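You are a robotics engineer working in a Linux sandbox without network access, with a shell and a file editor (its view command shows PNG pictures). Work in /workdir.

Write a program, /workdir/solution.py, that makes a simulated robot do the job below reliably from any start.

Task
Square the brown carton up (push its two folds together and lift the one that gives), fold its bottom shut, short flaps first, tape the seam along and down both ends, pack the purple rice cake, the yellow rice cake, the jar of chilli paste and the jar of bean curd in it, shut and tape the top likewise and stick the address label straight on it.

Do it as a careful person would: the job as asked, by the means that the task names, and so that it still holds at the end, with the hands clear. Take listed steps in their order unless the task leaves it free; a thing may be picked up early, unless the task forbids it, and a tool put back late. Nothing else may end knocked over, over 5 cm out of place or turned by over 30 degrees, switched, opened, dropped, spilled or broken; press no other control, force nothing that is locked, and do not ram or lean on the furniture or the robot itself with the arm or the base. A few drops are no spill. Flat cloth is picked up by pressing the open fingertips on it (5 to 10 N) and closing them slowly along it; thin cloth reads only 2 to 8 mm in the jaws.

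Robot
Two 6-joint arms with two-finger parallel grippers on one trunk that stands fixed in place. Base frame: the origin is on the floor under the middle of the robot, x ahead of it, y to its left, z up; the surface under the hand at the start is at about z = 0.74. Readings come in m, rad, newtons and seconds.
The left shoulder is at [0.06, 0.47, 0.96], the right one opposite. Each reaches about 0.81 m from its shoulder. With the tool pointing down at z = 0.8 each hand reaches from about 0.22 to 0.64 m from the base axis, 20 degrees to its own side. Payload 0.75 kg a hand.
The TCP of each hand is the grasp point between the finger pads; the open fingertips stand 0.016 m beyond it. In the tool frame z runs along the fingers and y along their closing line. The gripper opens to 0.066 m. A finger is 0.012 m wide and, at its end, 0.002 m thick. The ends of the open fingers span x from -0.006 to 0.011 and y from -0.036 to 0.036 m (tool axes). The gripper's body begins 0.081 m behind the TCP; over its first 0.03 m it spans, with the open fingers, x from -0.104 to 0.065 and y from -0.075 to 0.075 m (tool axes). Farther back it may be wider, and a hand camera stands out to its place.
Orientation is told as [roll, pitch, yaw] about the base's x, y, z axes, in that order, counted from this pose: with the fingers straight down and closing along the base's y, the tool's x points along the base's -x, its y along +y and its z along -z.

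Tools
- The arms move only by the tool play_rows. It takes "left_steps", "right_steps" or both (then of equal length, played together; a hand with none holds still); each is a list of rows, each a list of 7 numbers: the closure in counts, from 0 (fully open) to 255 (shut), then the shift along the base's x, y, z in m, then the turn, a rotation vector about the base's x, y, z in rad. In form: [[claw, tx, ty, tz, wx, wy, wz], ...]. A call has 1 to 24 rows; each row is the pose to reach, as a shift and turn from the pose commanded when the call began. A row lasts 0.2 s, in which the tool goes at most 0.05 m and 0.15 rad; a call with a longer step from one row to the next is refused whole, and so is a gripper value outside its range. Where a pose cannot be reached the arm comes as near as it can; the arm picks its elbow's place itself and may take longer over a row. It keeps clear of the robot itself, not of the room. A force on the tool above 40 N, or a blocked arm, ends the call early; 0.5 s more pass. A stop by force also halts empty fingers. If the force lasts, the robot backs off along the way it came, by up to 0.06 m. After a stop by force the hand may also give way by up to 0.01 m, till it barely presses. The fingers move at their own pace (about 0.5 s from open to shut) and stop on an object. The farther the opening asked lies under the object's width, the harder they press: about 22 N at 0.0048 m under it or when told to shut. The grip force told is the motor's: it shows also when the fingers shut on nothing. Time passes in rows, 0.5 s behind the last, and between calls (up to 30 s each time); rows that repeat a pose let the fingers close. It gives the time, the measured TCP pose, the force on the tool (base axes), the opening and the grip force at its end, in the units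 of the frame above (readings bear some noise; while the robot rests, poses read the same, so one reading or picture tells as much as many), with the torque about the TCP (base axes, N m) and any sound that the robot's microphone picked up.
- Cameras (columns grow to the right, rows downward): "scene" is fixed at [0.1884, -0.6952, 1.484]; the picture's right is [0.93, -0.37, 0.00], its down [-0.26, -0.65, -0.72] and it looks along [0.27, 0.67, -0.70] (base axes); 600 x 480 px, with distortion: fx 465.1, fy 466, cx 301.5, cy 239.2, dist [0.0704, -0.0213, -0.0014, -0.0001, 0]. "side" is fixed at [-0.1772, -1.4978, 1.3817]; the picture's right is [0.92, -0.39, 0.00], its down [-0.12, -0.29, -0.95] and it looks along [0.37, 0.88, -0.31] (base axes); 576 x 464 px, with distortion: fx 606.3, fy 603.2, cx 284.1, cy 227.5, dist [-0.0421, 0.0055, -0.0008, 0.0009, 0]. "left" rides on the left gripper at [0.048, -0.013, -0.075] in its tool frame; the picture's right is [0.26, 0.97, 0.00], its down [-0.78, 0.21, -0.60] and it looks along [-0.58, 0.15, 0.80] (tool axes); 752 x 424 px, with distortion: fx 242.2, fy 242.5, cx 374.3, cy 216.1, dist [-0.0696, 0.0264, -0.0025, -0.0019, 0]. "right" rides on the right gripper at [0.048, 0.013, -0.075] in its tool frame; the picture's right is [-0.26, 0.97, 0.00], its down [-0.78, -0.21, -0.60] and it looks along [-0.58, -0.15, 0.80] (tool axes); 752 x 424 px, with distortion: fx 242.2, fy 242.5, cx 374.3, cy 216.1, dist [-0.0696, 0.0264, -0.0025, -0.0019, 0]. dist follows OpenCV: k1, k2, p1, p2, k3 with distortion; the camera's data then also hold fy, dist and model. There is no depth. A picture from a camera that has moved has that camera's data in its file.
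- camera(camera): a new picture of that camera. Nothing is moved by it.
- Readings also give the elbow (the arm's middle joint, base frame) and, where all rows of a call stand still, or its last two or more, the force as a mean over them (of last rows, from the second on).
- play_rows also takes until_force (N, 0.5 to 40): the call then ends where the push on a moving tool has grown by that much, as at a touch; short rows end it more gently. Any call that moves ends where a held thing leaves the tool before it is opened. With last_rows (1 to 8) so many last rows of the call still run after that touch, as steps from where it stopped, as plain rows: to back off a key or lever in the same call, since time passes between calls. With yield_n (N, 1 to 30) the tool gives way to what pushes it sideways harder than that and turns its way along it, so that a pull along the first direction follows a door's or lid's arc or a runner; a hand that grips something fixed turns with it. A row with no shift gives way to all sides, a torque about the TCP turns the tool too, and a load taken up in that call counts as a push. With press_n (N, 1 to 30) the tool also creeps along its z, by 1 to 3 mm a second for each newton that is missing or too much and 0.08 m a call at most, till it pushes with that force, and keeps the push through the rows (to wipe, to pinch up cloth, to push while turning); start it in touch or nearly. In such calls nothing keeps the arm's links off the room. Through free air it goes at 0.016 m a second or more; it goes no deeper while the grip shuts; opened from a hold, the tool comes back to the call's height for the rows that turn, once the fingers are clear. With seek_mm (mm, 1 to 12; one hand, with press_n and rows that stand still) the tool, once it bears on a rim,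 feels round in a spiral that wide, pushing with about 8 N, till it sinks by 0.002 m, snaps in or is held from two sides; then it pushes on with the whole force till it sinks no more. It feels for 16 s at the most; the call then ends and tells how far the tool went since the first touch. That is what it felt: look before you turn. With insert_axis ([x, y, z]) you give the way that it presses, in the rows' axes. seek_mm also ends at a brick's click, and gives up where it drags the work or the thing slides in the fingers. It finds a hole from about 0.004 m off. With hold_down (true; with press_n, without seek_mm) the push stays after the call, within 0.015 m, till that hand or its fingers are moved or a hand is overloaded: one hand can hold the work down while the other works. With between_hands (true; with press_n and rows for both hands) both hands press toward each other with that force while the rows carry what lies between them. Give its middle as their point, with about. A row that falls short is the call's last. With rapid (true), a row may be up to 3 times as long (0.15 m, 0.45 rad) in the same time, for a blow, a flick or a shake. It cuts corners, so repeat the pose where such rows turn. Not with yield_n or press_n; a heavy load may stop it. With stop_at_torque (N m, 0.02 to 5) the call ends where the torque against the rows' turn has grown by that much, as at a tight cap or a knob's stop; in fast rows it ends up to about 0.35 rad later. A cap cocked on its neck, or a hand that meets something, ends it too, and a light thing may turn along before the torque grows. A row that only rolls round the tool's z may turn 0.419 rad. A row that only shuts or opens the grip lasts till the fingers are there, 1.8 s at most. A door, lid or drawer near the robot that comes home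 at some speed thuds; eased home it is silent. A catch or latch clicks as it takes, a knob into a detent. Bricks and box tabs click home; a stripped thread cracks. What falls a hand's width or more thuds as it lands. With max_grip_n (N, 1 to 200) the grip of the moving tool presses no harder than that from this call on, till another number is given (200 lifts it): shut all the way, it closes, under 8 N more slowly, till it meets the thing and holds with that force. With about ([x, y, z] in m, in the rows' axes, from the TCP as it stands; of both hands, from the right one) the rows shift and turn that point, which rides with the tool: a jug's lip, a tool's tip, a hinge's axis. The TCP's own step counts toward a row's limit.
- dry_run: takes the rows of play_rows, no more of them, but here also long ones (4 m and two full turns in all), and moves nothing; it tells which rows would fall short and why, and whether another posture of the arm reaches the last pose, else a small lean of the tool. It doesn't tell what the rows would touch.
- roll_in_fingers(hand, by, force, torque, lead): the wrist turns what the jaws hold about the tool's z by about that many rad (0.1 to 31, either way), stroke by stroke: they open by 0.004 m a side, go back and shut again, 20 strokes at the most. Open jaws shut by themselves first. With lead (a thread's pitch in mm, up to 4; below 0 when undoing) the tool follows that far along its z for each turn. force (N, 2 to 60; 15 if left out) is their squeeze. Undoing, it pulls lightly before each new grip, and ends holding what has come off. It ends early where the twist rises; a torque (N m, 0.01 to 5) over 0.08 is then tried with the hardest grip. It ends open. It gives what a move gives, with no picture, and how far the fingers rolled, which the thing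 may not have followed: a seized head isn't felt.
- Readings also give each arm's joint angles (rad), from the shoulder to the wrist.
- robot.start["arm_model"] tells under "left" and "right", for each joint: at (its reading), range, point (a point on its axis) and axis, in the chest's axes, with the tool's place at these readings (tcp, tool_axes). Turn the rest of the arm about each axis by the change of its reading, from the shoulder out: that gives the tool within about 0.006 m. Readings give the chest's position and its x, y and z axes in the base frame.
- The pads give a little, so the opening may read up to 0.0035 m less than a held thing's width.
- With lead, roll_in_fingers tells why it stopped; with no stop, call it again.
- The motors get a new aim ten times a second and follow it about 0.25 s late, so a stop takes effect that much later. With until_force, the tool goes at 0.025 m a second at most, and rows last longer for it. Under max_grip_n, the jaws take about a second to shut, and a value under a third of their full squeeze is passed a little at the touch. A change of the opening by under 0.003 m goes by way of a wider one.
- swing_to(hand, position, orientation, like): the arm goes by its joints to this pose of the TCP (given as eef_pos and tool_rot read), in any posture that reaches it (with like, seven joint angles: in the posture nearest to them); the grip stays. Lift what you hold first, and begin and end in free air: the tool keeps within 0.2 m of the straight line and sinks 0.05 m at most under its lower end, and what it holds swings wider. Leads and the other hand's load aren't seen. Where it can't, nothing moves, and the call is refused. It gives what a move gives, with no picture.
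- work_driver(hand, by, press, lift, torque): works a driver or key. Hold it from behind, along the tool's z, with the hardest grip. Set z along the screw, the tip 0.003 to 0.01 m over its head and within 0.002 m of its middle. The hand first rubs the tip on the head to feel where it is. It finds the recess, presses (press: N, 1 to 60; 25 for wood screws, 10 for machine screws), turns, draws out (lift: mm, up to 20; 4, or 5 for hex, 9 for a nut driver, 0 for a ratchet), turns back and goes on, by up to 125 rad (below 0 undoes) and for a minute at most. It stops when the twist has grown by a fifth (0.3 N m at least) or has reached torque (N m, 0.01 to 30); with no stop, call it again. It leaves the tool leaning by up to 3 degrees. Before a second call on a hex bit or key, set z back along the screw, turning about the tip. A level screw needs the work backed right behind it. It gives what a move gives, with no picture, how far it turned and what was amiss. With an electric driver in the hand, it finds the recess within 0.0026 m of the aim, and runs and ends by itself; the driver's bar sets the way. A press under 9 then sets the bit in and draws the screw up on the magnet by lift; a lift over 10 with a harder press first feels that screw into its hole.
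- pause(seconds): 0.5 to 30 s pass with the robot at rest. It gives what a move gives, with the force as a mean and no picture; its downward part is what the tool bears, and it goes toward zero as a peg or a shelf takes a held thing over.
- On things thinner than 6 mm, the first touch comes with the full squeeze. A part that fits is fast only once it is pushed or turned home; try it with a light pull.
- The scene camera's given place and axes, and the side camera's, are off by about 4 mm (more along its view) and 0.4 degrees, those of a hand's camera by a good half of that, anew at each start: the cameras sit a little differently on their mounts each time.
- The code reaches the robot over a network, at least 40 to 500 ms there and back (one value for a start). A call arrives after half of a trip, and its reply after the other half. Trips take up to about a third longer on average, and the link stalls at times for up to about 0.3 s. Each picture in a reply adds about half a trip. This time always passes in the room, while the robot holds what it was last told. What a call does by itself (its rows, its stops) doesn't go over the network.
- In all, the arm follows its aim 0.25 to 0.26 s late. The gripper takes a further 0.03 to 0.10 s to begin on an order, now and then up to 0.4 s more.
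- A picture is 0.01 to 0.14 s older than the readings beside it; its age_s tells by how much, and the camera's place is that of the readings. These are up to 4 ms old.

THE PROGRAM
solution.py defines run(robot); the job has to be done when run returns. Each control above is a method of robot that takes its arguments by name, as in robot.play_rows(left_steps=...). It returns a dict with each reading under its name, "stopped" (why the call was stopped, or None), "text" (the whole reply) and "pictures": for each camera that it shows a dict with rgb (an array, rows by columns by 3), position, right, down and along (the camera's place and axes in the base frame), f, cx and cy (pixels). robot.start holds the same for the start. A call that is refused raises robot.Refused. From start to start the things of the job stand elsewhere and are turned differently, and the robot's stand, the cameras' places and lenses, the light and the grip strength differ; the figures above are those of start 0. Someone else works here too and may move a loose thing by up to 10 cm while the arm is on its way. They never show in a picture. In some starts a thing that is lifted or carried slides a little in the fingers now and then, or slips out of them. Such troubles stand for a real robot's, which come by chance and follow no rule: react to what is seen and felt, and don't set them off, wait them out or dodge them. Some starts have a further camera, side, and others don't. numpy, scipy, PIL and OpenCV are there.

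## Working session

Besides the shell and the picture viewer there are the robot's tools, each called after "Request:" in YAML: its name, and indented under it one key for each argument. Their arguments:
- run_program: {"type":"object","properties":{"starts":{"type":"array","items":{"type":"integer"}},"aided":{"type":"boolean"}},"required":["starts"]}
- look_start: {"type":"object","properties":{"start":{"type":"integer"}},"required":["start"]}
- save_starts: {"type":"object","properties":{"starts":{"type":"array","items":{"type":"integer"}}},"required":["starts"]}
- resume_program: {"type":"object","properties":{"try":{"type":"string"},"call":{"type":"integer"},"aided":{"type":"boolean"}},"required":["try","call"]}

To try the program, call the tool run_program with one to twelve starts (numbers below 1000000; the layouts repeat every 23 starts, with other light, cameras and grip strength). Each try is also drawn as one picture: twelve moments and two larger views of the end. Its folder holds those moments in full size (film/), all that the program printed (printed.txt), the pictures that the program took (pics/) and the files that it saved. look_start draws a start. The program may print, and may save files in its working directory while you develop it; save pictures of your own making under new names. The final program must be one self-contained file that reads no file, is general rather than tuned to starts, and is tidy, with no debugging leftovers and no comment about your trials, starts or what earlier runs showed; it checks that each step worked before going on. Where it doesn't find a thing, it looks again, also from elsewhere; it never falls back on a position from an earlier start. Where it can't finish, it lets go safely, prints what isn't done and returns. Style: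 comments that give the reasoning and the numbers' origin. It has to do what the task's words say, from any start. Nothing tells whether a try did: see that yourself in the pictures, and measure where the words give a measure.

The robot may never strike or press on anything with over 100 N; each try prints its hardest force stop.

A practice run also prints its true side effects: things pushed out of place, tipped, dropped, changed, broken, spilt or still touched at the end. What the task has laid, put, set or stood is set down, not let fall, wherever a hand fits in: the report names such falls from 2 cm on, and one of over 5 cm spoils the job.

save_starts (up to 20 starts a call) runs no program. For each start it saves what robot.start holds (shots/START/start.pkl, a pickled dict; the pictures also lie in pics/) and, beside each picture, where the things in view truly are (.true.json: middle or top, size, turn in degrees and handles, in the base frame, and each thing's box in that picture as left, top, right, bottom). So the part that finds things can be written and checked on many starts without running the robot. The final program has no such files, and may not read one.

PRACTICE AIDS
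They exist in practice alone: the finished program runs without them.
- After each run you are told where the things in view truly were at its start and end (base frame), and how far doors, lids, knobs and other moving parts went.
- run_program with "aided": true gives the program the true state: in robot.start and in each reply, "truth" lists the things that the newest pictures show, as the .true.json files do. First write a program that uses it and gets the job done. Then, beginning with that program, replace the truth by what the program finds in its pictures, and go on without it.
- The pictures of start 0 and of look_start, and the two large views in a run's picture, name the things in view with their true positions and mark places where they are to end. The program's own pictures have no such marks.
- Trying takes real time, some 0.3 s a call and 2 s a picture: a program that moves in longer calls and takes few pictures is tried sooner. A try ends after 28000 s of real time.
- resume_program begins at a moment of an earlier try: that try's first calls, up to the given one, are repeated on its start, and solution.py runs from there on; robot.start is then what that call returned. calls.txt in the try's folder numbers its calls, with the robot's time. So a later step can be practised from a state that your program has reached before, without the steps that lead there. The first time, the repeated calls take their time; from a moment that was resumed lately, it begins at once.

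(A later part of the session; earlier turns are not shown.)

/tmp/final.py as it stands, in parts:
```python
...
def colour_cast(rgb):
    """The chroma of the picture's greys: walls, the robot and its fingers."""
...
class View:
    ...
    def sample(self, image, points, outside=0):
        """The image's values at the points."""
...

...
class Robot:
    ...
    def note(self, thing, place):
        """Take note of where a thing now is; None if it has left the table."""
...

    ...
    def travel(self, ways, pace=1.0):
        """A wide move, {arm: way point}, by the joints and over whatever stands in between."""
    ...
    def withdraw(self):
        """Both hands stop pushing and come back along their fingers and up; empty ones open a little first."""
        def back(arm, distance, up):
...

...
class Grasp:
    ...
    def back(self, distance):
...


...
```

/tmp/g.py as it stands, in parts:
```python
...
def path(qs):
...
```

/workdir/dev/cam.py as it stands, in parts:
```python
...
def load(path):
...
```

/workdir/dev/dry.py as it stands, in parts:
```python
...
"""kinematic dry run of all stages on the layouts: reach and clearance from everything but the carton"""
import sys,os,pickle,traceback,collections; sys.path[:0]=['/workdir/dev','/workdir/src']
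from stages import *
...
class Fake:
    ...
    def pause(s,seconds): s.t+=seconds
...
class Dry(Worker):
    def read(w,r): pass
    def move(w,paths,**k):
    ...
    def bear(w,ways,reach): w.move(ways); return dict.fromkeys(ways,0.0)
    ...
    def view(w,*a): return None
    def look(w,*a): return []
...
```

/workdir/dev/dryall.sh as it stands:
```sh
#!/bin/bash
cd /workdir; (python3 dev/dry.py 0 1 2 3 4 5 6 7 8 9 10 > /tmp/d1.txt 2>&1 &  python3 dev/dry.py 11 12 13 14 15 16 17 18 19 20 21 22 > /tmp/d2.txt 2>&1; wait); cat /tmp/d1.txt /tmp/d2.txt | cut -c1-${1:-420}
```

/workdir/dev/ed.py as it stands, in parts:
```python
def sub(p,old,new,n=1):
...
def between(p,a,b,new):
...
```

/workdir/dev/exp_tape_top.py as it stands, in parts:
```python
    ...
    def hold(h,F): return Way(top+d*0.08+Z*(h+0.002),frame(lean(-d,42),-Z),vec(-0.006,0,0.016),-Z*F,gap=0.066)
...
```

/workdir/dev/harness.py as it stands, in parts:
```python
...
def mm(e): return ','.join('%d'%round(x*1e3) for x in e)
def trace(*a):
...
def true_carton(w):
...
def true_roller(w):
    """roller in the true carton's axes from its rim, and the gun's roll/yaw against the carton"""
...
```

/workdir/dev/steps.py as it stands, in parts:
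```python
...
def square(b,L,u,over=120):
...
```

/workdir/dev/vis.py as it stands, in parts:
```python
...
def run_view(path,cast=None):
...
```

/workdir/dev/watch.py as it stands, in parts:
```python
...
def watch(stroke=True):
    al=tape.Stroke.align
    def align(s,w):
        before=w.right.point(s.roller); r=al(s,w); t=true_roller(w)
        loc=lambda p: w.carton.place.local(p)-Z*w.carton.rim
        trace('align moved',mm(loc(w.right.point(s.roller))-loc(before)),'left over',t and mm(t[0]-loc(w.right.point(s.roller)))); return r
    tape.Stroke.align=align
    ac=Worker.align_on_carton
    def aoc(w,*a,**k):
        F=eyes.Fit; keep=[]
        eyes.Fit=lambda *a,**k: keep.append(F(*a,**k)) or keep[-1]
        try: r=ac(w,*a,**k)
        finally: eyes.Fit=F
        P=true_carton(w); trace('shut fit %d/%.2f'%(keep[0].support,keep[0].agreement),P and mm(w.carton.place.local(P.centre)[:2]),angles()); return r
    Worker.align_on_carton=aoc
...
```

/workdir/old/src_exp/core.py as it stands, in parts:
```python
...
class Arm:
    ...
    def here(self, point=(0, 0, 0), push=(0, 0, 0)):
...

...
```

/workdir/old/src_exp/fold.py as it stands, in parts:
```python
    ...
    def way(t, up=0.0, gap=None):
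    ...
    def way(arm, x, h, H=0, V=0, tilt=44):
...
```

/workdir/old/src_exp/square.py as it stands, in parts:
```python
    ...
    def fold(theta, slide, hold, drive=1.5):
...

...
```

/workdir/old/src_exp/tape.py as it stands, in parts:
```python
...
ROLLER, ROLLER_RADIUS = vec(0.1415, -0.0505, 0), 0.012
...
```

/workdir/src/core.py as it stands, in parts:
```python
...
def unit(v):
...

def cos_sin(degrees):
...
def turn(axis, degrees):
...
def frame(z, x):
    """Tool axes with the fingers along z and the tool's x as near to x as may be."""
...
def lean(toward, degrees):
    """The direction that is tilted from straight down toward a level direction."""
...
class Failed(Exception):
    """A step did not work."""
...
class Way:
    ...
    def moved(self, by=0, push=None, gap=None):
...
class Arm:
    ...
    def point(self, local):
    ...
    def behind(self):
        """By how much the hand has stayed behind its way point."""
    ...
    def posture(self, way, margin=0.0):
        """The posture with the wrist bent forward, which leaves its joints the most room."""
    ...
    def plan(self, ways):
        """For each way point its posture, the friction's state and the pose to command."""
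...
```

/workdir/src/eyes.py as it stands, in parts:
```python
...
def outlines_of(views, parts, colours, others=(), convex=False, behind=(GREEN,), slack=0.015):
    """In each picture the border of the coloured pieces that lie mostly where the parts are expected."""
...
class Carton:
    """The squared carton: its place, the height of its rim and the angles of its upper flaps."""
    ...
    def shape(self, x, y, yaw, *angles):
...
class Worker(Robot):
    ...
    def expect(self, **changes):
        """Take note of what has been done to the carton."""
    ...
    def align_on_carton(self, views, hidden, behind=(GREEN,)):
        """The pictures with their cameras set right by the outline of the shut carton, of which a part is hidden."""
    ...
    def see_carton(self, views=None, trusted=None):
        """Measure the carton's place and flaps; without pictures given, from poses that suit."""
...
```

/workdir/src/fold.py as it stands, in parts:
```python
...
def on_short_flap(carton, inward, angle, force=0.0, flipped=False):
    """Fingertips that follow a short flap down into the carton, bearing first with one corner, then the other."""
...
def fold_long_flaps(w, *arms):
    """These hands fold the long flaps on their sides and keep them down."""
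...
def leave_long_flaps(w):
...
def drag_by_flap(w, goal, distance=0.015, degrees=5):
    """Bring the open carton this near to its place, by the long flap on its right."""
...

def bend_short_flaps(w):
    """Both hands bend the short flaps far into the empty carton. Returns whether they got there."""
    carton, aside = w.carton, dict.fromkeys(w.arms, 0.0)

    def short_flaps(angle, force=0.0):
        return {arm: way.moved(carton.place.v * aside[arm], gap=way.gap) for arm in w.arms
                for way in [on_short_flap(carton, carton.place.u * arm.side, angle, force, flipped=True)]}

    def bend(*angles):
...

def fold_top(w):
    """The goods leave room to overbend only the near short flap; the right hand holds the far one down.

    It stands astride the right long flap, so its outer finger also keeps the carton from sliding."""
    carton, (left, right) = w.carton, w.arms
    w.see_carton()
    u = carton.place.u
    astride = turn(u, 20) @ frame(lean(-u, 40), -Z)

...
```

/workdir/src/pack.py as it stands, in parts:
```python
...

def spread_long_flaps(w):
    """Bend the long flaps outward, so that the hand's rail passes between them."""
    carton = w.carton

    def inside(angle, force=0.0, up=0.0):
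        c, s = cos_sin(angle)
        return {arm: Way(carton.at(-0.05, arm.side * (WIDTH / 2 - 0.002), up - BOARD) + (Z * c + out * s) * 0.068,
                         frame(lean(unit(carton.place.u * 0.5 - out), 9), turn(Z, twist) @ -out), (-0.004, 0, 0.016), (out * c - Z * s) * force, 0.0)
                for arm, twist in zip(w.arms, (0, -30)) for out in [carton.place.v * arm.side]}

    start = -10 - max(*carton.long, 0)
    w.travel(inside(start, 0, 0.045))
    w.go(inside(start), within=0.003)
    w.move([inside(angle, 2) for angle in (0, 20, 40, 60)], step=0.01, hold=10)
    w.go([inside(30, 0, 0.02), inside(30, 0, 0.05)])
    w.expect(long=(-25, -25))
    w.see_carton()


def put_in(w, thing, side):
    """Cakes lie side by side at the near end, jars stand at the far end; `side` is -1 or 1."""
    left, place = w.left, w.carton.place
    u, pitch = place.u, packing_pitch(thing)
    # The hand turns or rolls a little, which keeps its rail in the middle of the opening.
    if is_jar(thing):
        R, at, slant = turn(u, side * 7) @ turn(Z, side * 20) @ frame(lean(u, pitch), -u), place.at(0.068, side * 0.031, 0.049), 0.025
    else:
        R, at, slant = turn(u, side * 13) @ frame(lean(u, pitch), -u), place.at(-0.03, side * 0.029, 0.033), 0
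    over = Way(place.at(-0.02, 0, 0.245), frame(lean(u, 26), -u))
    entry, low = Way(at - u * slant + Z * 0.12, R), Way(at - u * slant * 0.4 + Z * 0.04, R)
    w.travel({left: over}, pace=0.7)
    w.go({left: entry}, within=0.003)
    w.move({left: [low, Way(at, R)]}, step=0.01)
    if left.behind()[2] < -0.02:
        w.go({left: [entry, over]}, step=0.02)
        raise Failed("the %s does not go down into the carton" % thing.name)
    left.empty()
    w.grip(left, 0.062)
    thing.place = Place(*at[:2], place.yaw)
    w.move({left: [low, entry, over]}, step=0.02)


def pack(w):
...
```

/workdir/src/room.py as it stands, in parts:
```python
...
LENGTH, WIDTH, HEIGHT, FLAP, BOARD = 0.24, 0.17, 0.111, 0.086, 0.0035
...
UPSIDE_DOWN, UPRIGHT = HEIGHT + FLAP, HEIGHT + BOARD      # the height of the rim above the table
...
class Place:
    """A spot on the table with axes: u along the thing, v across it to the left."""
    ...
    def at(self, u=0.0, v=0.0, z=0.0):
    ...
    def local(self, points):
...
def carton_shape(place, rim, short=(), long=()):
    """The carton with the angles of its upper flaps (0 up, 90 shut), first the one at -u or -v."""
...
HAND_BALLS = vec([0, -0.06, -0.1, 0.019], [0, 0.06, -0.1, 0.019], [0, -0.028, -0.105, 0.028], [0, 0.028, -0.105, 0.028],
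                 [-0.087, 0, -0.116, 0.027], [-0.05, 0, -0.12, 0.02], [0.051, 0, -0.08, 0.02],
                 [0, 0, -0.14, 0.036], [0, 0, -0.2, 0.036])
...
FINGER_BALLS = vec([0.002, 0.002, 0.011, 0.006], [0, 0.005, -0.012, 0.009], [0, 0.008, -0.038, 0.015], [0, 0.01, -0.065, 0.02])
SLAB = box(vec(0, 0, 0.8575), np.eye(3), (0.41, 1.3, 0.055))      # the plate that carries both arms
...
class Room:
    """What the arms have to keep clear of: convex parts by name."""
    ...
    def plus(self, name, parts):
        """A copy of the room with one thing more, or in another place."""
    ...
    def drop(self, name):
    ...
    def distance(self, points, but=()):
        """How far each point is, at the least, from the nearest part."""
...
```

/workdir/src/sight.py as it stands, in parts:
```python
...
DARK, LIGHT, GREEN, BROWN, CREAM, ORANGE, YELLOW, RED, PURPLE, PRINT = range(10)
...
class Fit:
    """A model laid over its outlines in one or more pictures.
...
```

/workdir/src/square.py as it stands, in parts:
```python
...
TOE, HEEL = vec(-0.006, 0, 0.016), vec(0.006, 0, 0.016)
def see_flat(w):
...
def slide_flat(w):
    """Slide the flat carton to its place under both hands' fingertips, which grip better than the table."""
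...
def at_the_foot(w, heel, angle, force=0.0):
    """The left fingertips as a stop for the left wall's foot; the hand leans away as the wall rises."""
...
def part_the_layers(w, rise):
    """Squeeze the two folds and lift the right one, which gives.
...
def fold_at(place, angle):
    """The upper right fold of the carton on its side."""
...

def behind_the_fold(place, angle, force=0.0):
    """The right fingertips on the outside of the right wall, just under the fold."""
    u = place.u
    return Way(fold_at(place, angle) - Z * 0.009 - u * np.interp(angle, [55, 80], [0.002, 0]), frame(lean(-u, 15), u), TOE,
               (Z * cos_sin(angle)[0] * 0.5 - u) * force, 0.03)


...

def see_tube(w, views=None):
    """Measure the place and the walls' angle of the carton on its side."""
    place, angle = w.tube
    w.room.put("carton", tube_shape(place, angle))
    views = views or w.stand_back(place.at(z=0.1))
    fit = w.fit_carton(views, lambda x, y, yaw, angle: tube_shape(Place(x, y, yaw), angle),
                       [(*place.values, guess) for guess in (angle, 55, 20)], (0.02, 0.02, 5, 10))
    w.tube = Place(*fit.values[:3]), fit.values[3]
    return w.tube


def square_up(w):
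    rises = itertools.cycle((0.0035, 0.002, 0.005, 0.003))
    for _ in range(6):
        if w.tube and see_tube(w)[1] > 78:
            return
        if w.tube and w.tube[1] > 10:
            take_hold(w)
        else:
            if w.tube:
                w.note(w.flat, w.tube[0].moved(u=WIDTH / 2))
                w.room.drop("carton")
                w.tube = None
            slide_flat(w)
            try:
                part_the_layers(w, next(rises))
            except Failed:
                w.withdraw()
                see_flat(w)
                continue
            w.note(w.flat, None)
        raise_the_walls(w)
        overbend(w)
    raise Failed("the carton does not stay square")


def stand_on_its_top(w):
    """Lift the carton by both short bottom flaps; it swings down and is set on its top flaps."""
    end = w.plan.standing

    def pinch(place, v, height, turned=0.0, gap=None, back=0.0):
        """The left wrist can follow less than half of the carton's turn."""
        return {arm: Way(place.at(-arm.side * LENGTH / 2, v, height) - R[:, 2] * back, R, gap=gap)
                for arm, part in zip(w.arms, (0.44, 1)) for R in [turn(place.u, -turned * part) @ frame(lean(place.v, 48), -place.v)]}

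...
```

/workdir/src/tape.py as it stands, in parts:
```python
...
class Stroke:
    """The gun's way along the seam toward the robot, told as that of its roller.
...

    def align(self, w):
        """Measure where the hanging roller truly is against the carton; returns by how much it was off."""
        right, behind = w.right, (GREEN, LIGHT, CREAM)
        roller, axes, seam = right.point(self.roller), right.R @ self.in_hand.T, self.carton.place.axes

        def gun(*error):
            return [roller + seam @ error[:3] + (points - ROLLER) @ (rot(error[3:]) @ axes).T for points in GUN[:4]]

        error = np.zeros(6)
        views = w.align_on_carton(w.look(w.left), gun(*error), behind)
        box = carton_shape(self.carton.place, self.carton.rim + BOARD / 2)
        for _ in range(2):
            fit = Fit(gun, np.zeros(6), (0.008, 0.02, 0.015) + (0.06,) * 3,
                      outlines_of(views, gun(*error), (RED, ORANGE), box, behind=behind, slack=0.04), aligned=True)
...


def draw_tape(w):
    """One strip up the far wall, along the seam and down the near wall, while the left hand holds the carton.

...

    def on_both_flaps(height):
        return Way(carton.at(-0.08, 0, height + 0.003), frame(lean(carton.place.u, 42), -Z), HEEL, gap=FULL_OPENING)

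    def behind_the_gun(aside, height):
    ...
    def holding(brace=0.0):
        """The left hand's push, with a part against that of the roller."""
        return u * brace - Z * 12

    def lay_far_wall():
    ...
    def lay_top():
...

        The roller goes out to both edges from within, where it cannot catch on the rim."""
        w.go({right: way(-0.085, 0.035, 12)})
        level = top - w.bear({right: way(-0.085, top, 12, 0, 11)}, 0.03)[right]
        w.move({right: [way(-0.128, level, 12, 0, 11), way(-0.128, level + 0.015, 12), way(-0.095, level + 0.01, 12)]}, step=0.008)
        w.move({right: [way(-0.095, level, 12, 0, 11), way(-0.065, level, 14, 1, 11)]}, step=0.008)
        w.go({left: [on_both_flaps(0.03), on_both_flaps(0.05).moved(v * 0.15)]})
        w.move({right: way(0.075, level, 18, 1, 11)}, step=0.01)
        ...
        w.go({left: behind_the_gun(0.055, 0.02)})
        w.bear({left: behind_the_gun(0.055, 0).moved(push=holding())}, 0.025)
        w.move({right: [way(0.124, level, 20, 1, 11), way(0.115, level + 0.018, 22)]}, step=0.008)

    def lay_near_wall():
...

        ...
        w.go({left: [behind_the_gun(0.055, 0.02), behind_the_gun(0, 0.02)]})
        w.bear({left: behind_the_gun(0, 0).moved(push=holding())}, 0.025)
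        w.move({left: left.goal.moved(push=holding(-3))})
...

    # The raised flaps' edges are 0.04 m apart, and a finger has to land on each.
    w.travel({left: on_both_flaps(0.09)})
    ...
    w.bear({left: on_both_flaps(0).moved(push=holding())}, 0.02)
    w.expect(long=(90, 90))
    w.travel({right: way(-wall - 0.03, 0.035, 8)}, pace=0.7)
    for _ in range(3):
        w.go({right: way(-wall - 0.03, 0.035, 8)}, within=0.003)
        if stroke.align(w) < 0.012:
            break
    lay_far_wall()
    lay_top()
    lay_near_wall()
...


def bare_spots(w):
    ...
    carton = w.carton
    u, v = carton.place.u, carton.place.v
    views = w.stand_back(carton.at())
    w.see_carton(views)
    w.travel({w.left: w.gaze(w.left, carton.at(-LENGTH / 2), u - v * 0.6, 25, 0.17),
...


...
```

View /workdir/pics/t1.png

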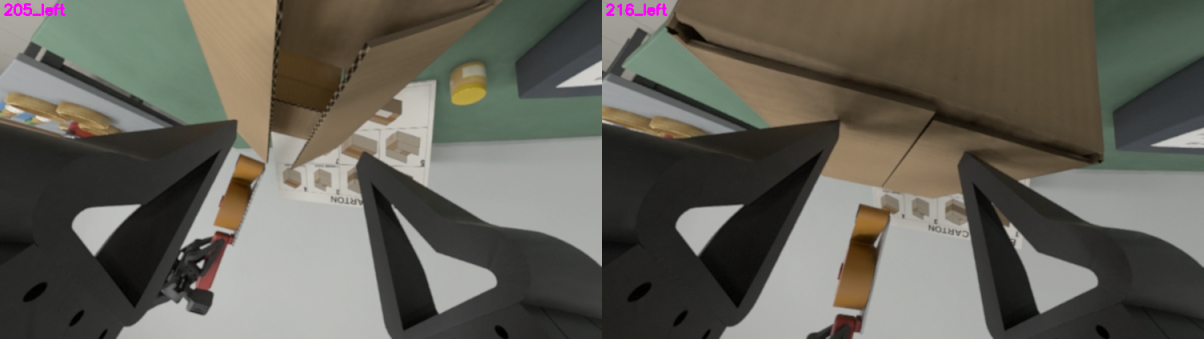

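```bash
cd /workdir; cp -r src old/src_076; cat > /tmp/e1.py <<'E'
import sys; sys.path.insert(0,'/workdir/dev')
from ed import *
between('src/square.py','def behind_the_fold','def see_tube','''def in_the_crease(place, angle, force=0.0):
    """The corners of the right fingertips in the groove of the upper right fold."""
    c, s = cos_sin(angle)
    u = place.u
    return Way(fold_at(place, angle) - Z * 0.006, frame(lean(-u, 15), u), TOE, ((Z * c - u * s) * 0.5 - (u * c + Z * s)) * force, 0.03)


def astride_the_fold(place, angle, force=0.0, down=0.0, above=0.007):
    """The open right hand with one finger behind the right wall, to push it, and the other over the top."""
    u, tilt = place.u, np.interp(angle, [90, 135], [25, 3])
    inside = np.interp(angle, [65, 90], [0.073, 0.06])
    return Way(fold_at(place, angle) - u * inside + Z * above, frame(lean(-u, tilt), -place.v), vec(0, FULL_OPENING / 2, 0.016),
               (Z * cos_sin(angle)[0] * 0.5 - u) * force - Z * down, FULL_OPENING)


def take_hold(w):
    """Put the hands to a carton that stands part of the way open."""
    (place, angle), (left, right) = w.tube, w.arms

    def beside(out, up):
        return {left: at_the_foot(w, place.at(-LENGTH / 2 - 0.01 - out, 0, up), angle),
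                right: astride_the_fold(place, angle).moved(place.u * out + Z * up)}

    w.travel(beside(0.02, 0.07))
    w.go(beside(0.018, 0.008), within=0.003)
    w.bear({left: beside(0.015, 0)[left].moved(push=-Z * 9)}, 0.025)
    w.move({left: left.goal.moved(place.u * 0.015, push=-Z * 3), right: astride_the_fold(place, angle, 2)}, step=0.005)


def raise_the_walls(w, right_hand, last):
    """Swing the right fold up about the crease below it, while the left fingers keep the carton from leaving.

    They also push the carton along, so that the left hand has room to lean back."""
    (start, first), (left, right) = w.tube, w.arms
    u = start.u
    heel = left.point(HEEL) + Z * 0.0025 - at_the_foot(w, np.zeros(3), first).at
    slide = max((w.plan.squared.centre - start.centre) @ u, 0.005)
    for count, angle in enumerate(np.linspace(min(first + 6, last), last, 8)):
        slid = slide * min(count / 3, 1)
        w.tube = start.moved(u=slid), angle
        if not w.move({left: at_the_foot(w, heel + u * slid, angle, 4), right: right_hand(*w.tube, np.interp(angle, [28, 45], [5, 3]))}, step=0.01):
            raise Failed("the carton jammed as it was raised")


def leave_the_foot(w):
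    u, clear = w.tube[0].u, w.left.goal.moved(push=Z * 0)
    w.go({w.left: [clear.moved(Z * 0.015 - u * 0.01), clear.moved(Z * 0.08 - u * 0.05),
                   Way(clear.at + Z * 0.17 - u * 0.19, frame(lean(u, 40), -u), HEEL)]})


def open_up(w):
    """Raise the walls once and let them back: they stay far enough open for a better hold."""
    raise_the_walls(w, in_the_crease, 80)
    w.robot.pause(seconds=2)
    place = w.tube[0]
    w.move({w.right: [in_the_crease(place, angle, 1) for angle in (70, 60, 50, 40, 32)]}, step=0.015)
    w.go({w.right: w.right.goal.moved(place.u * 0.025 + Z * 0.04, push=Z * 0)})
    leave_the_foot(w)
    w.tube = place, 32


def overbend(w):
    """Push the walls on to where their creases stop, at 135 degrees: held there, they spring back to square.

    The right hand presses on the top, so that friction holds the carton when the left hand has to leave."""
    right = w.right
    raise_the_walls(w, astride_the_fold, 90)
    place = w.tube[0].moved(u=-right.behind() @ w.tube[0].u)

    def on_the_top(angle, down=0.0, drive=0.0):
        return astride_the_fold(place, angle, drive, down, height)

    height = 0.0
    height = -w.bear({right: on_the_top(92, 10, 1.5)}, 0.03)[right] - 0.002
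    w.move({right: on_the_top(93, 13, 2)})
    leave_the_foot(w)
    w.move({right: [on_the_top(*stage) for stage in ((100, 13, 1.5), (110, 11, 1), (120, 9, 1), (128, 7, 1), (133, 7, 0.5))]}, step=0.01)
    w.bear({right: on_the_top(134, 8)}, 0.03)
    w.robot.pause(seconds=8)
    place = place.moved(u=-right.behind() @ place.u)
    w.move({right: [on_the_top(angle, 4) for angle in (125, 115, 105, 95, 89)]}, step=0.01)
    w.go({right: on_the_top(89).moved(Z * 0.045 + place.u * 0.015)})
    w.tube = place, 90


''')
between('src/square.py','def square_up','def stand_on_its_top','''def square_up(w):
    rises = itertools.cycle((0.0035, 0.002, 0.005, 0.003))
    for _ in range(7):
        if w.tube and see_tube(w)[1] > 78:
            return
        if w.tube and w.tube[1] > 10:
            take_hold(w)
            overbend(w)
            continue
        if w.tube:
            w.note(w.flat, w.tube[0].moved(u=WIDTH / 2))
            w.room.drop("carton")
            w.tube = None
        slide_flat(w)
        try:
            part_the_layers(w, next(rises))
        except Failed:
            w.withdraw()
            see_flat(w)
            continue
        w.note(w.flat, None)
        open_up(w)
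    raise Failed("the carton does not stay square")


''')
# the long flaps are spread before the short ones are folded
between('src/pack.py','def spread_long_flaps','def put_in','')
sub('src/pack.py','''        spread_long_flaps(w)
''','''        u, v = carton.place.u, carton.place.v
        spread_long_flaps(w, -0.05, {w.left: frame(lean(unit(u / 2 - v), 9), -v), w.right: frame(lean(unit(u / 2 + v), 9), turn(Z, -30) @ v)})
''')
between('src/fold.py','def bend_short_flaps','def fold_top','''def spread_long_flaps(w, along, axes):
    """Bend the long flaps outward, so that a hand's rail passes between them and the short flaps cannot catch on them.

    The shut fingers, with these axes, push from within at the same place along the carton, so that it does not turn."""
    carton = w.carton

    def inside(angle, force=0.0, up=0.0):
        c, s = cos_sin(angle)
        return {arm: Way(carton.at(along, arm.side * (WIDTH / 2 - 0.006), up - BOARD) + (Z * c + out * s) * 0.068,
                         R, FINGERTIP, (out * c - Z * s) * force, 0.0)
                for arm, R in axes.items() for out in [carton.place.v * arm.side]}

    start = -10 - max(*carton.long, 0)
    w.travel(inside(start, 0, 0.045))
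    w.go(inside(start), within=0.003)
    w.move([inside(angle, 2) for angle in (0, 20, 40, 60)], step=0.01, hold=10)
    w.go([inside(30, 0, 0.02), inside(30, 0, 0.05)])
    w.expect(long=(-25, -25))
    w.see_carton()


def bend_short_flaps(w):
    """Both hands bend the short flaps far into the empty carton. Returns whether they got there."""
    carton = w.carton

    def short_flaps(angle, force=0.0):
        return {arm: on_short_flap(carton, carton.place.u * arm.side, angle, force, flipped=True) for arm in w.arms}

    first = min(*carton.short, 0) - 20
    w.travel({arm: way.moved(Z * 0.06 - carton.place.u * arm.side * 0.02, gap=0.01) for arm, way in short_flaps(first - 5).items()})
    w.go(short_flaps(first), within=0.003)
    for angles in ((-10, 10, 30), (40, 50, 60, 70), (80, 90, 100, 110, 120), (130, 140), (150, 157)):
        w.go([short_flaps(angle, 3) for angle in angles], step=0.02)
        bent = max(np.linalg.norm(arm.behind()) for arm in w.arms) < 0.014
        if not bent:
            break
    w.robot.pause(seconds=7 if bent else 0.5)
    w.move([short_flaps(angle) for angle in range(angles[-1], min(angles[-1] - 1, 59), -10)], step=0.02)
    w.go({arm: arm.goal.moved(Z * 0.08) for arm in w.arms})
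    return bent


def fold_bottom(w):
    for _ in range(4):
        w.see_carton()
        drag_by_flap(w, w.plan.standing, 0.025, 10)
        if max(w.carton.long) > -12:
            u, v = w.carton.place.u, w.carton.place.v
            spread_long_flaps(w, 0, {arm: frame(lean(unit(u - v / 2) * arm.side, 22), -v) for arm in w.arms})
            drag_by_flap(w, w.plan.standing, 0.025, 10)
        if bend_short_flaps(w):
            break
    else:
        raise Failed("the short flaps do not go down")
    w.expect(short=(90, 90))
    w.see_carton()
    drag_by_flap(w, w.plan.taping)
    fold_long_flaps(w, *w.arms)
    leave_long_flaps(w)


''')
E
python3 /tmp/e1.py; sed -n 1,30p dev/ed.py; cat dev/dry.py | head -80
```

```text
def sub(p,old,new,n=1):
    p='/workdir/src/%s.py'%p if '/' not in p else p
    s=open(p).read(); assert old in s,(p,old); open(p,'w').write(s.replace(old,new) if n==0 else s.replace(old,new,n))
def between(p,a,b,new):
    p='/workdir/src/%s.py'%p if '/' not in p else p
    s=open(p).read(); i=s.index(a); j=s.index(b,i) if b else len(s); open(p,'w').write(s[:i]+new+s[j:])
#!/usr/bin/env python3
"""kinematic dry run of all stages on the layouts: reach and clearance from everything but the carton"""
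import sys,os,pickle,traceback,collections; sys.path[:0]=['/workdir/dev','/workdir/src']
from stages import *
import harness, square, tape, vis, t_survey
from truth import things
def layout(s):
    f='/workdir/dev/layout_%d.pkl'%s
    if os.path.exists(f): return pickle.load(open(f,'rb'))
    V=vis.start_views(s); T=things(s); views=[V[k] for k in ('scene','left','right')]; P={}; others=[]
    for th in things_of_the_job():
        t=t_survey.true_place(T,th.name)
        if t is None:
            p=th.search(views,flat_shape(Place(*P['flat carton']))+others if th.name=='leaflet' else [])
            t=None if p is None else th.fit(views,p).values if th.colours else p.values
        P[th.name]=t
        if t is not None: others+=th.shape(Place(*t))
    green=blobs(grow(np.any([v.sample(v.shows(GREEN),GRID,False) for v in views],axis=0),-2),1000)
    P['table']=ConvexHull(GRID[np.any(green,axis=0)][:,:2]).equations
    pickle.dump(P,open(f,'wb')); return P
class Fake:
    def __init__(s,n): s.start=pickle.load(open('/workdir/shots/%d/start.pkl'%n,'rb')); s.t=0
    def play_rows(s,**k): s.t+=0.8+0.2*len(k.get('left_steps') or k.get('right_steps')); return dict(stopped=None,text='')
    def pause(s,seconds): s.t+=seconds
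JOLT=float(os.environ.get('JOLT',0)); RNG=np.random.default_rng()
class Dry(Worker):
    def read(w,r): pass
    def move(w,paths,**k):
        paths=listed(paths); fr=[f.name for f in traceback.extract_stack() if f.filename.startswith('/workdir/src') and 'motion' not in f.filename and f.name[0]!='<']
        for a,ways in paths.items():
            for way in ways:
                q=a.nearest(way.p,way.R,a.q_goal)
                if q is None: continue
                for name in w.room.faces:
                    if name in('carton','flat carton') or (fr[-1],name) in (('take_gun','tape gun'),('put_gun_back','tape gun')) or fr[-1] in('pick','set_aside') and name in w.busy: continue
                    r=copy.copy(w.room); r.faces={name:w.room.faces[name]}
                    p,R,places,_=a.fk(q); fin=FINGER_BALLS+vec(0,(way.gap if way.gap is not None else a.gap)/2,0,0); balls=np.vstack([HAND_BALLS,fin,fin*vec(1,-1,1,1),a.carried])
                    d=(r.distance(p+balls[:,:3]@R.T)-balls[:,3]).min(); key=(fr[-1],a.name[0],name.split()[-1] if 'rice' not in name else name[:6]); w.worst[key]=min(w.worst.get(key,1),d)
        ok=Robot.move(w,paths,**k)
        for a in paths:
            a.p,a.R,a.q=a.goal.p,a.goal.R,a.q_goal; a.width=max(a.gap,0.05 if a is w.left else 0.022)
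        return ok
    def bear(w,ways,reach): w.move(ways); return dict.fromkeys(ways,0.0)
    def touch(w,directions,reach,**k):
        w.move({a:a.goal.moved(d*0.008) for a,d in directions.items()}); return []
    def view(w,*a): return None
    def look(w,*a): return []
    def find(w,thing,*a): w.busy=[thing.name]; return True
    def fit_carton(w,views,shape,guess,spread,trusted=None):
        guess=vec(*guess[0]); guess[:3]+=JOLT*RNG.choice([-1,1],3)*vec(0.009,0.009,4.5)*(not np.allclose(guess[:3],getattr(w,'last',0))); w.last=guess[:3].copy()
        f=Fit(shape,guess,spread,[]); w.room.put('carton',f.parts); return f
route=Room.route
def logged(room,arm,way,*a,**k):
    r=route(room,arm,way,*a,**k)
    if room.miss>0.012: NOTES.append('route %s %s %d'%([f.name for f in traceback.extract_stack() if f.filename.startswith('/workdir/src') and 'motion' not in f.filename and f.name[0]!='<'][-1],arm.name[0],room.miss*1e3))
    return r
Room.route=logged
ptl=square.part_the_layers
def part(w,rise):
    try: ptl(w,rise)
    except Failed as e:
        if 'did not part' not in str(e): raise RuntimeError(e)
    f=w.flat.place; w.move({w.left:w.left.goal.moved(f.at(-0.205)-w.left.goal.at)}); w.tube=f.moved(u=-WIDTH/2),22
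square.part_the_layers=part
tape.Stroke.align=lambda s,w:0
bs=tape.bare_spots
def bare(w):
    o=tape.outlines_of; tape.outlines_of=lambda *a,**k:[]
    try: return bs(w)
    finally: tape.outlines_of=o
tape.bare_spots=bare
import label
label.see_label=lambda w,shape,spread,views: np.zeros(len(spread))
Thing.search0=Thing.search
Thing.search=lambda s,views,*a,**k: Thing.search0(s,views,*a,**k) if views else True
import goods
def counted(w,thing,f=goods.move_aside): f(w,thing)
goods.move_aside=counted; import pack as packmod; sys.modules['pack'].move_aside=counted
if __name__=='__main__':
  for s in [int(a) for a in sys.argv[1:]] or range(23):
```

```bash
cd /workdir; cat > /tmp/e2.py <<'E'
import sys; sys.path.insert(0,'/workdir/dev')
from ed import *
sub('square','fold_at(place, angle) - Z * 0.006, frame(lean(-u, 15), u), TOE, ((Z','fold_at(place, angle) - Z * 0.002, frame(lean(-u, 15), u), TOE, ((Z')
between('tape','    def align(self, w):','def draw_tape','''    def align(self, w, rolling=False):
        """Measure where the roller truly is against the carton; returns by how much it was off.

        While it rolls on the top, its height is known."""
        right, behind = w.right, (GREEN, LIGHT, CREAM)
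        roller, axes, seam = right.point(right.goal.point), right.R @ self.in_hand.T, self.carton.place.axes
        if rolling:
            roller[2] = self.carton.at(z=ROLLER_RADIUS + 0.001)[2]

        def gun(*error):
            return [roller + seam @ error[:3] + (points - ROLLER) @ (rot(error[3:]) @ axes).T for points in GUN[:4]]

        error = np.zeros(6)
        views = w.align_on_carton(w.look(w.left), gun(*error), behind)
        box = carton_shape(self.carton.place, self.carton.rim + BOARD / 2)
        for _ in range(2):
            fit = Fit(gun, np.zeros(6), (0.015, 0.02, 0.002 if rolling else 0.015) + (0.06,) * 3,
                      outlines_of(views, gun(*error), (RED, ORANGE), box, behind=behind, slack=0.04), aligned=True)
            error = fit.values
        if fit.support < 40:
            raise Failed("the gun does not show")
        error = error[:3] * (1, 1, not rolling)
        self.roller = self.roller + seam @ error @ right.R
        return np.linalg.norm(error * (0.5, 1, 1))


def gap_between_flaps(view, carton):
    """How far to the side the gap between the raised long flaps lies; 0 if it does not show.

    Their cut edges show the corrugation, so they are two lines of high contrast some 0.035 m apart."""
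    contrast = cv2.GaussianBlur(np.hypot(*np.gradient(view.light)), (0, 0), 1.5)
    u, v = np.meshgrid(np.linspace(-0.115, 0.03, 40), np.arange(-60, 61) * 0.001)
    best = (0.05, 0.0)
    for slant in np.linspace(-0.09, 0.09, 13):
        points = np.stack([u, v + slant * (u + 0.08), 0 * u + FLAP * cos_sin(np.mean(carton.long))[0]], axis=-1)
        lines = np.median(view.sample(contrast, carton.at() + points @ carton.place.axes.T), axis=1)
        for width in range(24, 50):
            pairs = np.minimum(lines[:-width], lines[width:])
            best = max(best, (pairs.max(), v[pairs.argmax(), 0] + width * 0.0005))
    return best[1]


''')
sub('tape','''    def on_both_flaps(height):
        return Way(carton.at(-0.08, 0, height + 0.003), frame(lean(carton.place.u, 42), -Z), HEEL, gap=FULL_OPENING)
''','''    def on_both_flaps(aside, height):
        return Way(carton.at(-0.08, aside, height + 0.003), frame(lean(u, 42), -Z), HEEL, gap=FULL_OPENING)
''')
sub('tape','''        return u * brace - Z * 12
''','''        return u * brace - Z * 13

    def hold(way):
        """The last step goes down, so that the joints' friction adds to the push."""
        w.bear({left: way.moved(push=-Z * 9)}, 0.025)
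        w.move({left: left.goal.moved(-Z * 0.002, push=holding())})
''')
sub('tape','''        w.go({right: way(-0.085, 0.035, 12)})
        level = top - w.bear({right: way(-0.085, top, 12, 0, 11)}, 0.03)[right]
''','''        for _ in range(3):
            w.go({right: way(-0.085, 0.035, 12)})
            level = top - w.bear({right: way(-0.085, top, 12, 0, 11)}, 0.03)[right]
            if stroke.align(w, rolling=True) < 0.008:
                break
''')
sub('tape','[on_both_flaps(0.03), on_both_flaps(0.05).moved(v * 0.15)]','[on_both_flaps(0, 0.03), on_both_flaps(0.15, 0.05)]')
sub('tape','w.bear({left: behind_the_gun(0.055, 0).moved(push=holding())}, 0.025)','hold(behind_the_gun(0.055, 0))')
sub('tape','w.bear({left: behind_the_gun(0, 0).moved(push=holding())}, 0.025)','hold(behind_the_gun(0, 0))')
between('tape','    # The raised flaps\' edges','    w.expect(long=(90, 90))','''    # A finger has to land on each flap; the carton then centres itself under them.
    w.travel({left: on_both_flaps(0, 0.09)})
    aside = gap_between_flaps(w.view("left", left), carton) if max(carton.long) < 70 else 0.0
    w.go({left: on_both_flaps(aside, 0.062)}, within=0.002)
    w.move({left: on_both_flaps(aside, 0.03).moved(push=-Z * 5)}, step=0.01)
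    hold(on_both_flaps(aside, 0))
''')
between('/workdir/dev/watch.py','    def align(s,w):','    tape.Stroke.align=align','''    def align(s,w,rolling=False):
        r0=s.roller.copy(); here=lambda: w.right.point(w.right.goal.point+s.roller-r0); before=here(); r=al(s,w,rolling); t=true_roller(w)
        loc=lambda p: w.carton.place.local(p)-Z*w.carton.rim
        trace('align'+'R'*rolling,'moved',mm(loc(here())-loc(before)),'left over',t and mm(t[0]-loc(here())),'true',t and (mm(t[0]),t[2])); return r
    gb=tape.gap_between_flaps
    def gap(view,carton):
        r=gb(view,carton); P=true_carton(type('W',(),dict(carton=carton))); trace('gap',mm([r]),'true carton off',P and mm(carton.place.local(P.at(-0.08))-vec(-0.08,0,0))); return r
    tape.gap_between_flaps=gap
''')
sub('/workdir/dev/dry.py','tape.Stroke.align=lambda s,w:0','tape.Stroke.align=lambda s,w,rolling=0:0\ntape.gap_between_flaps=lambda *a:0.0')
E
python3 /tmp/e2.py; cat > /tmp/t.py <<'E'
import sys,glob,os; sys.path[:0]=['/workdir/dev','/workdir/src']
from vis import *
import tape, re
from tape import *
for run,n in (('076_start6',205),('076_start1',184),('076_start12',None)):
    d='/workdir/runs/'+run
    tr=open(d+'/trace.txt').read().split('\n')
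    fs=sorted(glob.glob(d+'/pics/*left.png'),key=lambda f:int(os.path.basename(f).split('_')[0]))
    cast=colour_cast(cam.load(fs[0])['rgb'])
    cs=[l for l in tr if ' carton [' in l]
    for f in fs:
        v=run_view(f,cast)
        if abs(v.position[2]-1.05)<0.03 and v.axes[2,2]<-0.0 and 0.2<v.position[0]<0.26 and abs(v.position[1])<0.1:
            for l in cs:
                m=[float(x) for x in re.findall(r'-?\d+\.?\d*',l.split('carton')[1].split('/')[0])]
                if len(m)>7 and 45<m[5]<60 and m[3]>80:
                    c=Carton(Place(*m[:3]),UPSIDE_DOWN); c.long=m[5:7]
                    print(run,os.path.basename(f),l[:120],'gap',mm([gap_between_flaps(v,c)]) if 0 else round(gap_between_flaps(v,c)*1e3))
E
python3 /tmp/t.py; JOLT=1 dev/dryall.sh 2>&1 | tail -30
```

```text
076_start6 205_left.png  268 carton [ 0.389 -0.072] [-39.  90.  90.  53.  47.] 371/0.91 true u-1 v-1 yaw1 tilt90 bbf=53 bw=92 fbf=53 ftf=1 lbf=9 gap -4
076_start6 205_left.png  310 carton [ 0.374 -0.073] [-39.  90.  90.  55.  49.] 139/0.80 true u8 v7 yaw1 tilt90 bbf=53 bw=92 fbf=53 lbf=95 ltf=0  gap 8
076_start6 303_left.png  268 carton [ 0.389 -0.072] [-39.  90.  90.  53.  47.] 371/0.91 true u-1 v-1 yaw1 tilt90 bbf=53 bw=92 fbf=53 ftf=1 lbf=9 gap 0
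076_start6 303_left.png  310 carton [ 0.374 -0.073] [-39.  90.  90.  55.  49.] 139/0.80 true u8 v7 yaw1 tilt90 bbf=53 bw=92 fbf=53 lbf=95 ltf=0  gap 0
076_start6 400_left.png  268 carton [ 0.389 -0.072] [-39.  90.  90.  53.  47.] 371/0.91 true u-1 v-1 yaw1 tilt90 bbf=53 bw=92 fbf=53 ftf=1 lbf=9 gap 0
076_start6 400_left.png  310 carton [ 0.374 -0.073] [-39.  90.  90.  55.  49.] 139/0.80 true u8 v7 yaw1 tilt90 bbf=53 bw=92 fbf=53 lbf=95 ltf=0  gap 0
076_start1 184_left.png  235 carton [ 0.371 -0.063] [-39.  90.  91.  55.  52.] 391/0.88 true u0 v0 yaw-0 tilt90 bbf=53 bw=92 fbf=53 ftf=1 lbf=96 gap -8
076_start1 184_left.png  273 carton [ 0.359 -0.063] [-39.  90.  91.  53.  51.] 140/0.97 true u10 v7 yaw-0 tilt90 bbf=53 bw=92 fbf=53 lbf=96 ltf= gap 0
076_start1 290_left.png  235 carton [ 0.371 -0.063] [-39.  90.  91.  55.  52.] 391/0.88 true u0 v0 yaw-0 tilt90 bbf=53 bw=92 fbf=53 ftf=1 lbf=96 gap 0
076_start1 290_left.png  273 carton [ 0.359 -0.063] [-39.  90.  91.  53.  51.] 140/0.97 true u10 v7 yaw-0 tilt90 bbf=53 bw=92 fbf=53 lbf=96 ltf= gap 26
076_start12 242_left.png  302 carton [ 0.387 -0.082] [-37.  90.  90.  51.  49.] 415/0.97 true u1 v2 yaw1 tilt90 bbf=53 bw=92 fbf=53 ftf=1 lbf=94  gap 1
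076_start12 242_left.png  375 carton [ 0.387 -0.083] [-38.  90.  90.  51.  49.] 416/0.97 true u1 v2 yaw2 tilt90 bbf=53 bw=92 fbf=53 ftf=1 lbf=94  gap 1
076_start12 242_left.png  410 carton [ 0.389 -0.084] [-38.  90.  90.  48.  55.] 134/0.81 true u0 v2 yaw2 tilt90 bbf=53 bw=92 fbf=53 lbf=94 ltf=-0 gap 2
076_start12 244_left.png  302 carton [ 0.387 -0.082] [-37.  90.  90.  51.  49.] 415/0.97 true u1 v2 yaw1 tilt90 bbf=53 bw=92 fbf=53 ftf=1 lbf=94  gap 1
076_start12 244_left.png  375 carton [ 0.387 -0.083] [-38.  90.  90.  51.  49.] 416/0.97 true u1 v2 yaw2 tilt90 bbf=53 bw=92 fbf=53 ftf=1 lbf=94  gap 1
076_start12 244_left.png  410 carton [ 0.389 -0.084] [-38.  90.  90.  48.  55.] 134/0.81 true u0 v2 yaw2 tilt90 bbf=53 bw=92 fbf=53 lbf=94 ltf=-0 gap 1
076_start12 279_left.png  302 carton [ 0.387 -0.082] [-37.  90.  90.  51.  49.] 415/0.97 true u1 v2 yaw1 tilt90 bbf=53 bw=92 fbf=53 ftf=1 lbf=94  gap 2
076_start12 279_left.png  375 carton [ 0.387 -0.083] [-38.  90.  90.  51.  49.] 416/0.97 true u1 v2 yaw2 tilt90 bbf=53 bw=92 fbf=53 ftf=1 lbf=94  gap 2
076_start12 279_left.png  410 carton [ 0.389 -0.084] [-38.  90.  90.  48.  55.] 134/0.81 true u0 v2 yaw2 tilt90 bbf=53 bw=92 fbf=53 lbf=94 ltf=-0 gap 1
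0 t=135 flat -0.13 pack -0.025 FAILED bottom Failed('the left hand cannot reach [ 0.448 -0.076  1.059]') ['fold:130', 'fold:95', 'motion:111'] | stand_on_its_top/l/slab -8
1 t=184 flat -0.09 pack -0.025 FAILED bottom Failed('the left hand cannot reach [ 0.448 -0.058  1.059]') ['fold:130', 'fold:95', 'motion:111'] |
2 t=153 flat -0.17 pack -0.075 FAILED bottom Failed('the left hand cannot reach [ 0.448 -0.078  1.059]') ['fold:130', 'fold:95', 'motion:111'] | part_the_layers/l/feeder -5 square_up/l/feeder -5
3 t=176 flat -0.10 pack -0.025 FAILED bottom Failed('the left hand cannot reach [ 0.467 -0.087  1.059]') ['fold:130', 'fold:95', 'motion:111'] |
4 t=161 flat -0.07 pack -0.025 FAILED bottom Failed('the left hand cannot reach [ 0.449 -0.087  1.059]') ['fold:130', 'fold:95', 'motion:111'] | stand_on_its_top/l/slab -8
5 t=168 flat -0.13 pack -0.025 FAILED bottom Failed('the left hand cannot reach [ 0.448 -0.058  1.059]') ['fold:130', 'fold:95', 'motion:111'] |
6 t=168 flat -0.13 pack -0.025 FAILED bottom Failed('the left hand cannot reach [ 0.449 -0.087  1.059]') ['fold:130', 'fold:95', 'motion:111'] |
7 t=196 flat -0.13 pack -0.025 FAILED bottom Failed('the left hand cannot reach [ 0.448 -0.076  1.059]') ['fold:130', 'fold:95', 'motion:111'] | stand_on_its_top/l/slab -26
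8 t=179 flat -0.13 pack -0.025 FAILED bottom Failed('the left hand cannot reach [ 0.466 -0.058  1.059]') ['fold:130', 'fold:95', 'motion:111'] |
9 t=156 flat -0.13 pack -0.025 FAILED bottom Failed('the left hand cannot reach [ 0.448 -0.076  1.059]') ['fold:130', 'fold:95', 'motion:111'] | stand_on_its_top/l/slab -26
10 t=209 flat -0.13 pack -0.025 FAILED bottom Failed('the left hand cannot reach [ 0.467 -0.087  1.059]') ['fold:130', 'fold:95', 'motion:111'] |
11 t=154 flat -0.07 pack -0.025 FAILED bottom Failed('the left hand cannot reach [ 0.449 -0.087  1.059]') ['fold:130', 'fold:95', 'motion:111'] | stand_on_its_top/r/slab -9
12 t=174 flat -0.18 pack -0.025 FAILED bottom Failed('the left hand cannot reach [ 0.467 -0.069  1.059]') ['fold:130', 'fold:95', 'motion:111'] |
13 t=190 flat -0.07 pack -0.025 FAILED bottom Failed('the left hand cannot reach [ 0.449 -0.087  1.059]') ['fold:130', 'fold:95', 'motion:111'] | slide_flat/r/gun -5 part_the_layers/r/gun -9 stand_on_its_top/l/slab -26
14 t=161 flat -0.15 pack -0.025 FAILED bottom Failed('the left hand cannot reach [ 0.449 -0.087  1.059]') ['fold:130', 'fold:95', 'motion:111'] |
15 t=165 flat -0.12 pack -0.025 FAILED bottom Failed('the left hand cannot reach [ 0.466 -0.076  1.059]') ['fold:130', 'fold:95', 'motion:111'] | stand_on_its_top/l/slab -8
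16 t=137 flat -0.09 pack -0.025 FAILED bottom Failed('the left hand cannot reach [ 0.467 -0.069  1.059]') ['fold:130', 'fold:95', 'motion:111'] | stand_on_its_top/l/slab -10 stand_on_its_top/r/slab -10
17 t=164 flat -0.07 pack -0.025 FAILED bottom Failed('the left hand cannot reach [ 0.448 -0.058  1.059]') ['fold:130', 'fold:95', 'motion:111'] | part_the_layers/r/gun -6 stand_on_its_top/r/slab -9
18 t=136 flat -0.13 pack -0.025 FAILED bottom Failed('the left hand cannot reach [ 0.449 -0.087  1.059]') ['fold:130', 'fold:95', 'motion:111'] |
19 t=155 flat -0.13 pack -0.025 FAILED bottom Failed('the left hand cannot reach [ 0.466 -0.076  1.059]') ['fold:130', 'fold:95', 'motion:111'] | stand_on_its_top/r/slab -27
20 t=156 flat -0.07 pack -0.025 FAILED bottom Failed('the left hand cannot reach [ 0.467 -0.069  1.059]') ['fold:130', 'fold:95', 'motion:111'] |
21 t=156 flat -0.13 pack -0.025 FAILED bottom Failed('the left hand cannot reach [ 0.448 -0.076  1.059]') ['fold:130', 'fold:95', 'motion:111'] | stand_on_its_top/r/slab -27
22 t=160 flat -0.13 pack -0.025 FAILED bottom Failed('the left hand cannot reach [ 0.466 -0.076  1.059]') ['fold:130', 'fold:95', 'motion:111'] |
```

```bash
cd /workdir; sed -n 125,204p src/room.py | grep -n "def \|class " ; cat > /tmp/s.py <<'E'
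import sys,pickle; sys.path[:0]=['/workdir/dev','/workdir/src']
from fold import *
st=pickle.load(open('/workdir/shots/0/start.pkl','rb')); L,R=Arm('left',st),Arm('right',st)
def balls(way): 
    b=np.vstack([HAND_BALLS,FINGER_BALLS,FINGER_BALLS*vec(1,-1,1,1)]); return way.p+b[:,:3]@way.R.T,b[:,3]
def ways(c,side,Rr):
    out=c.place.v*side
    return [Way(c.at(0,side*(WIDTH/2-0.006),up-BOARD)+(Z*cos_sin(a)[0]+out*cos_sin(a)[1])*0.068,Rr,FINGERTIP) for a,up in ((-10,.04),(-10,0),(20,0),(40,0),(55,0))]
cs=[Carton(Place(x,y,yaw),UPSIDE_DOWN) for x,y,yaw in ((.39,-.08,-90),(.41,-.095,-85),(.37,-.065,-95),(.40,-.14,-90))]
def axes(c,d,l,t): return frame(lean(turn(Z,d)@c.place.v,l),-turn(Z,t)@c.place.v)
def score(arm,side,p):
    reach=clear=1
    for c in cs:
        rm=Room().plus('c',[c.shape(*c.values)[k] for k in (0,1,2,3 if side>0 else 4)]+[SLAB])
        for wy in ways(c,side,axes(c,*p)):
            reach=min(reach,REACH-np.linalg.norm(wy.p-wy.R[:,2]*HAND-arm.shoulder))
            try: arm.posture(wy,0.15)
            except Failed: reach=min(reach,-0.001)
            P,r=balls(wy); clear=min(clear,(rm.distance(P[:9])-r[:9]).min())
    return reach,clear
cand={}
for arm,side,ds in ((L,-1,(-60,-75,-90,-105)),(R,1,(30,45,60,75,90))):
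    cand[arm]=[(p,s) for p in itertools.product(ds,(20,26,32,38,44),(-90,-60,-30,0,30,60,90)) for s in [score(arm,side,p)] if s[0]>0 and s[1]>0.004]
    print(arm.name,len(cand[arm]))
res=[]; c=cs[0]
for (p,s),(q,t) in itertools.product(cand[L],cand[R]):
    g=1
    for a,b in list(zip(ways(c,-1,axes(c,*p)),ways(c,1,axes(c,*q))))[:2]:
        (P,r),(Q,k)=balls(a),balls(b); g=min(g,(np.linalg.norm(P[:,None]-Q,axis=2)-r[:,None]-k).min())
    res.append((min(g,s[1],t[1],s[0]*2+0.01,t[0]*2+0.01),p,q,np.round([g,*s,*t],3)))
for r in sorted(res,key=lambda r:-r[0])[:8]: print(r)
E
python3 /tmp/s.py
```

```text
4:def arm_shape(arm):
12:class Room:
15:    def __init__(self):
19:    def plus(self, name, parts):
26:    def put(self, name, parts):
29:    def drop(self, name):
32:    def distance(self, points, but=()):
37:    def clearance(self, arm, q, gap=None, but=(), loaded=True):
46:    def room_for(self, arm, ways, but=()):
53:    def route(self, arm, way, margin=0.03):
57:        def lifted(q, height):
63:        def least(a, b):
67:        def shortfall(a, b, *ends):
left 17
right 109
(np.float64(0.021056608672954915), (-60, 44, 30), (30, 26, -90), array([0.048, 0.022, 0.021, 0.028, 0.028]))
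(np.float64(0.021056608672954915), (-60, 44, 30), (30, 26, -60), array([0.061, 0.022, 0.021, 0.028, 0.041]))
(np.float64(0.021056608672954915), (-60, 44, 30), (30, 26, -30), array([0.047, 0.022, 0.021, 0.028, 0.026]))
(np.float64(0.021056608672954915), (-60, 44, 30), (30, 26, 0), array([0.048, 0.022, 0.021, 0.028, 0.025]))
(np.float64(0.021056608672954915), (-60, 44, 30), (30, 26, 30), array([0.044, 0.022, 0.021, 0.028, 0.039]))
(np.float64(0.021056608672954915), (-60, 44, 30), (30, 26, 60), array([0.036, 0.022, 0.021, 0.028, 0.034]))
(np.float64(0.021056608672954915), (-60, 44, 30), (30, 26, 90), array([0.038, 0.022, 0.021, 0.028, 0.027]))
(np.float64(0.021056608672954915), (-60, 44, 30), (30, 32, -60), array([0.054, 0.022, 0.021, 0.05 , 0.034]))
```

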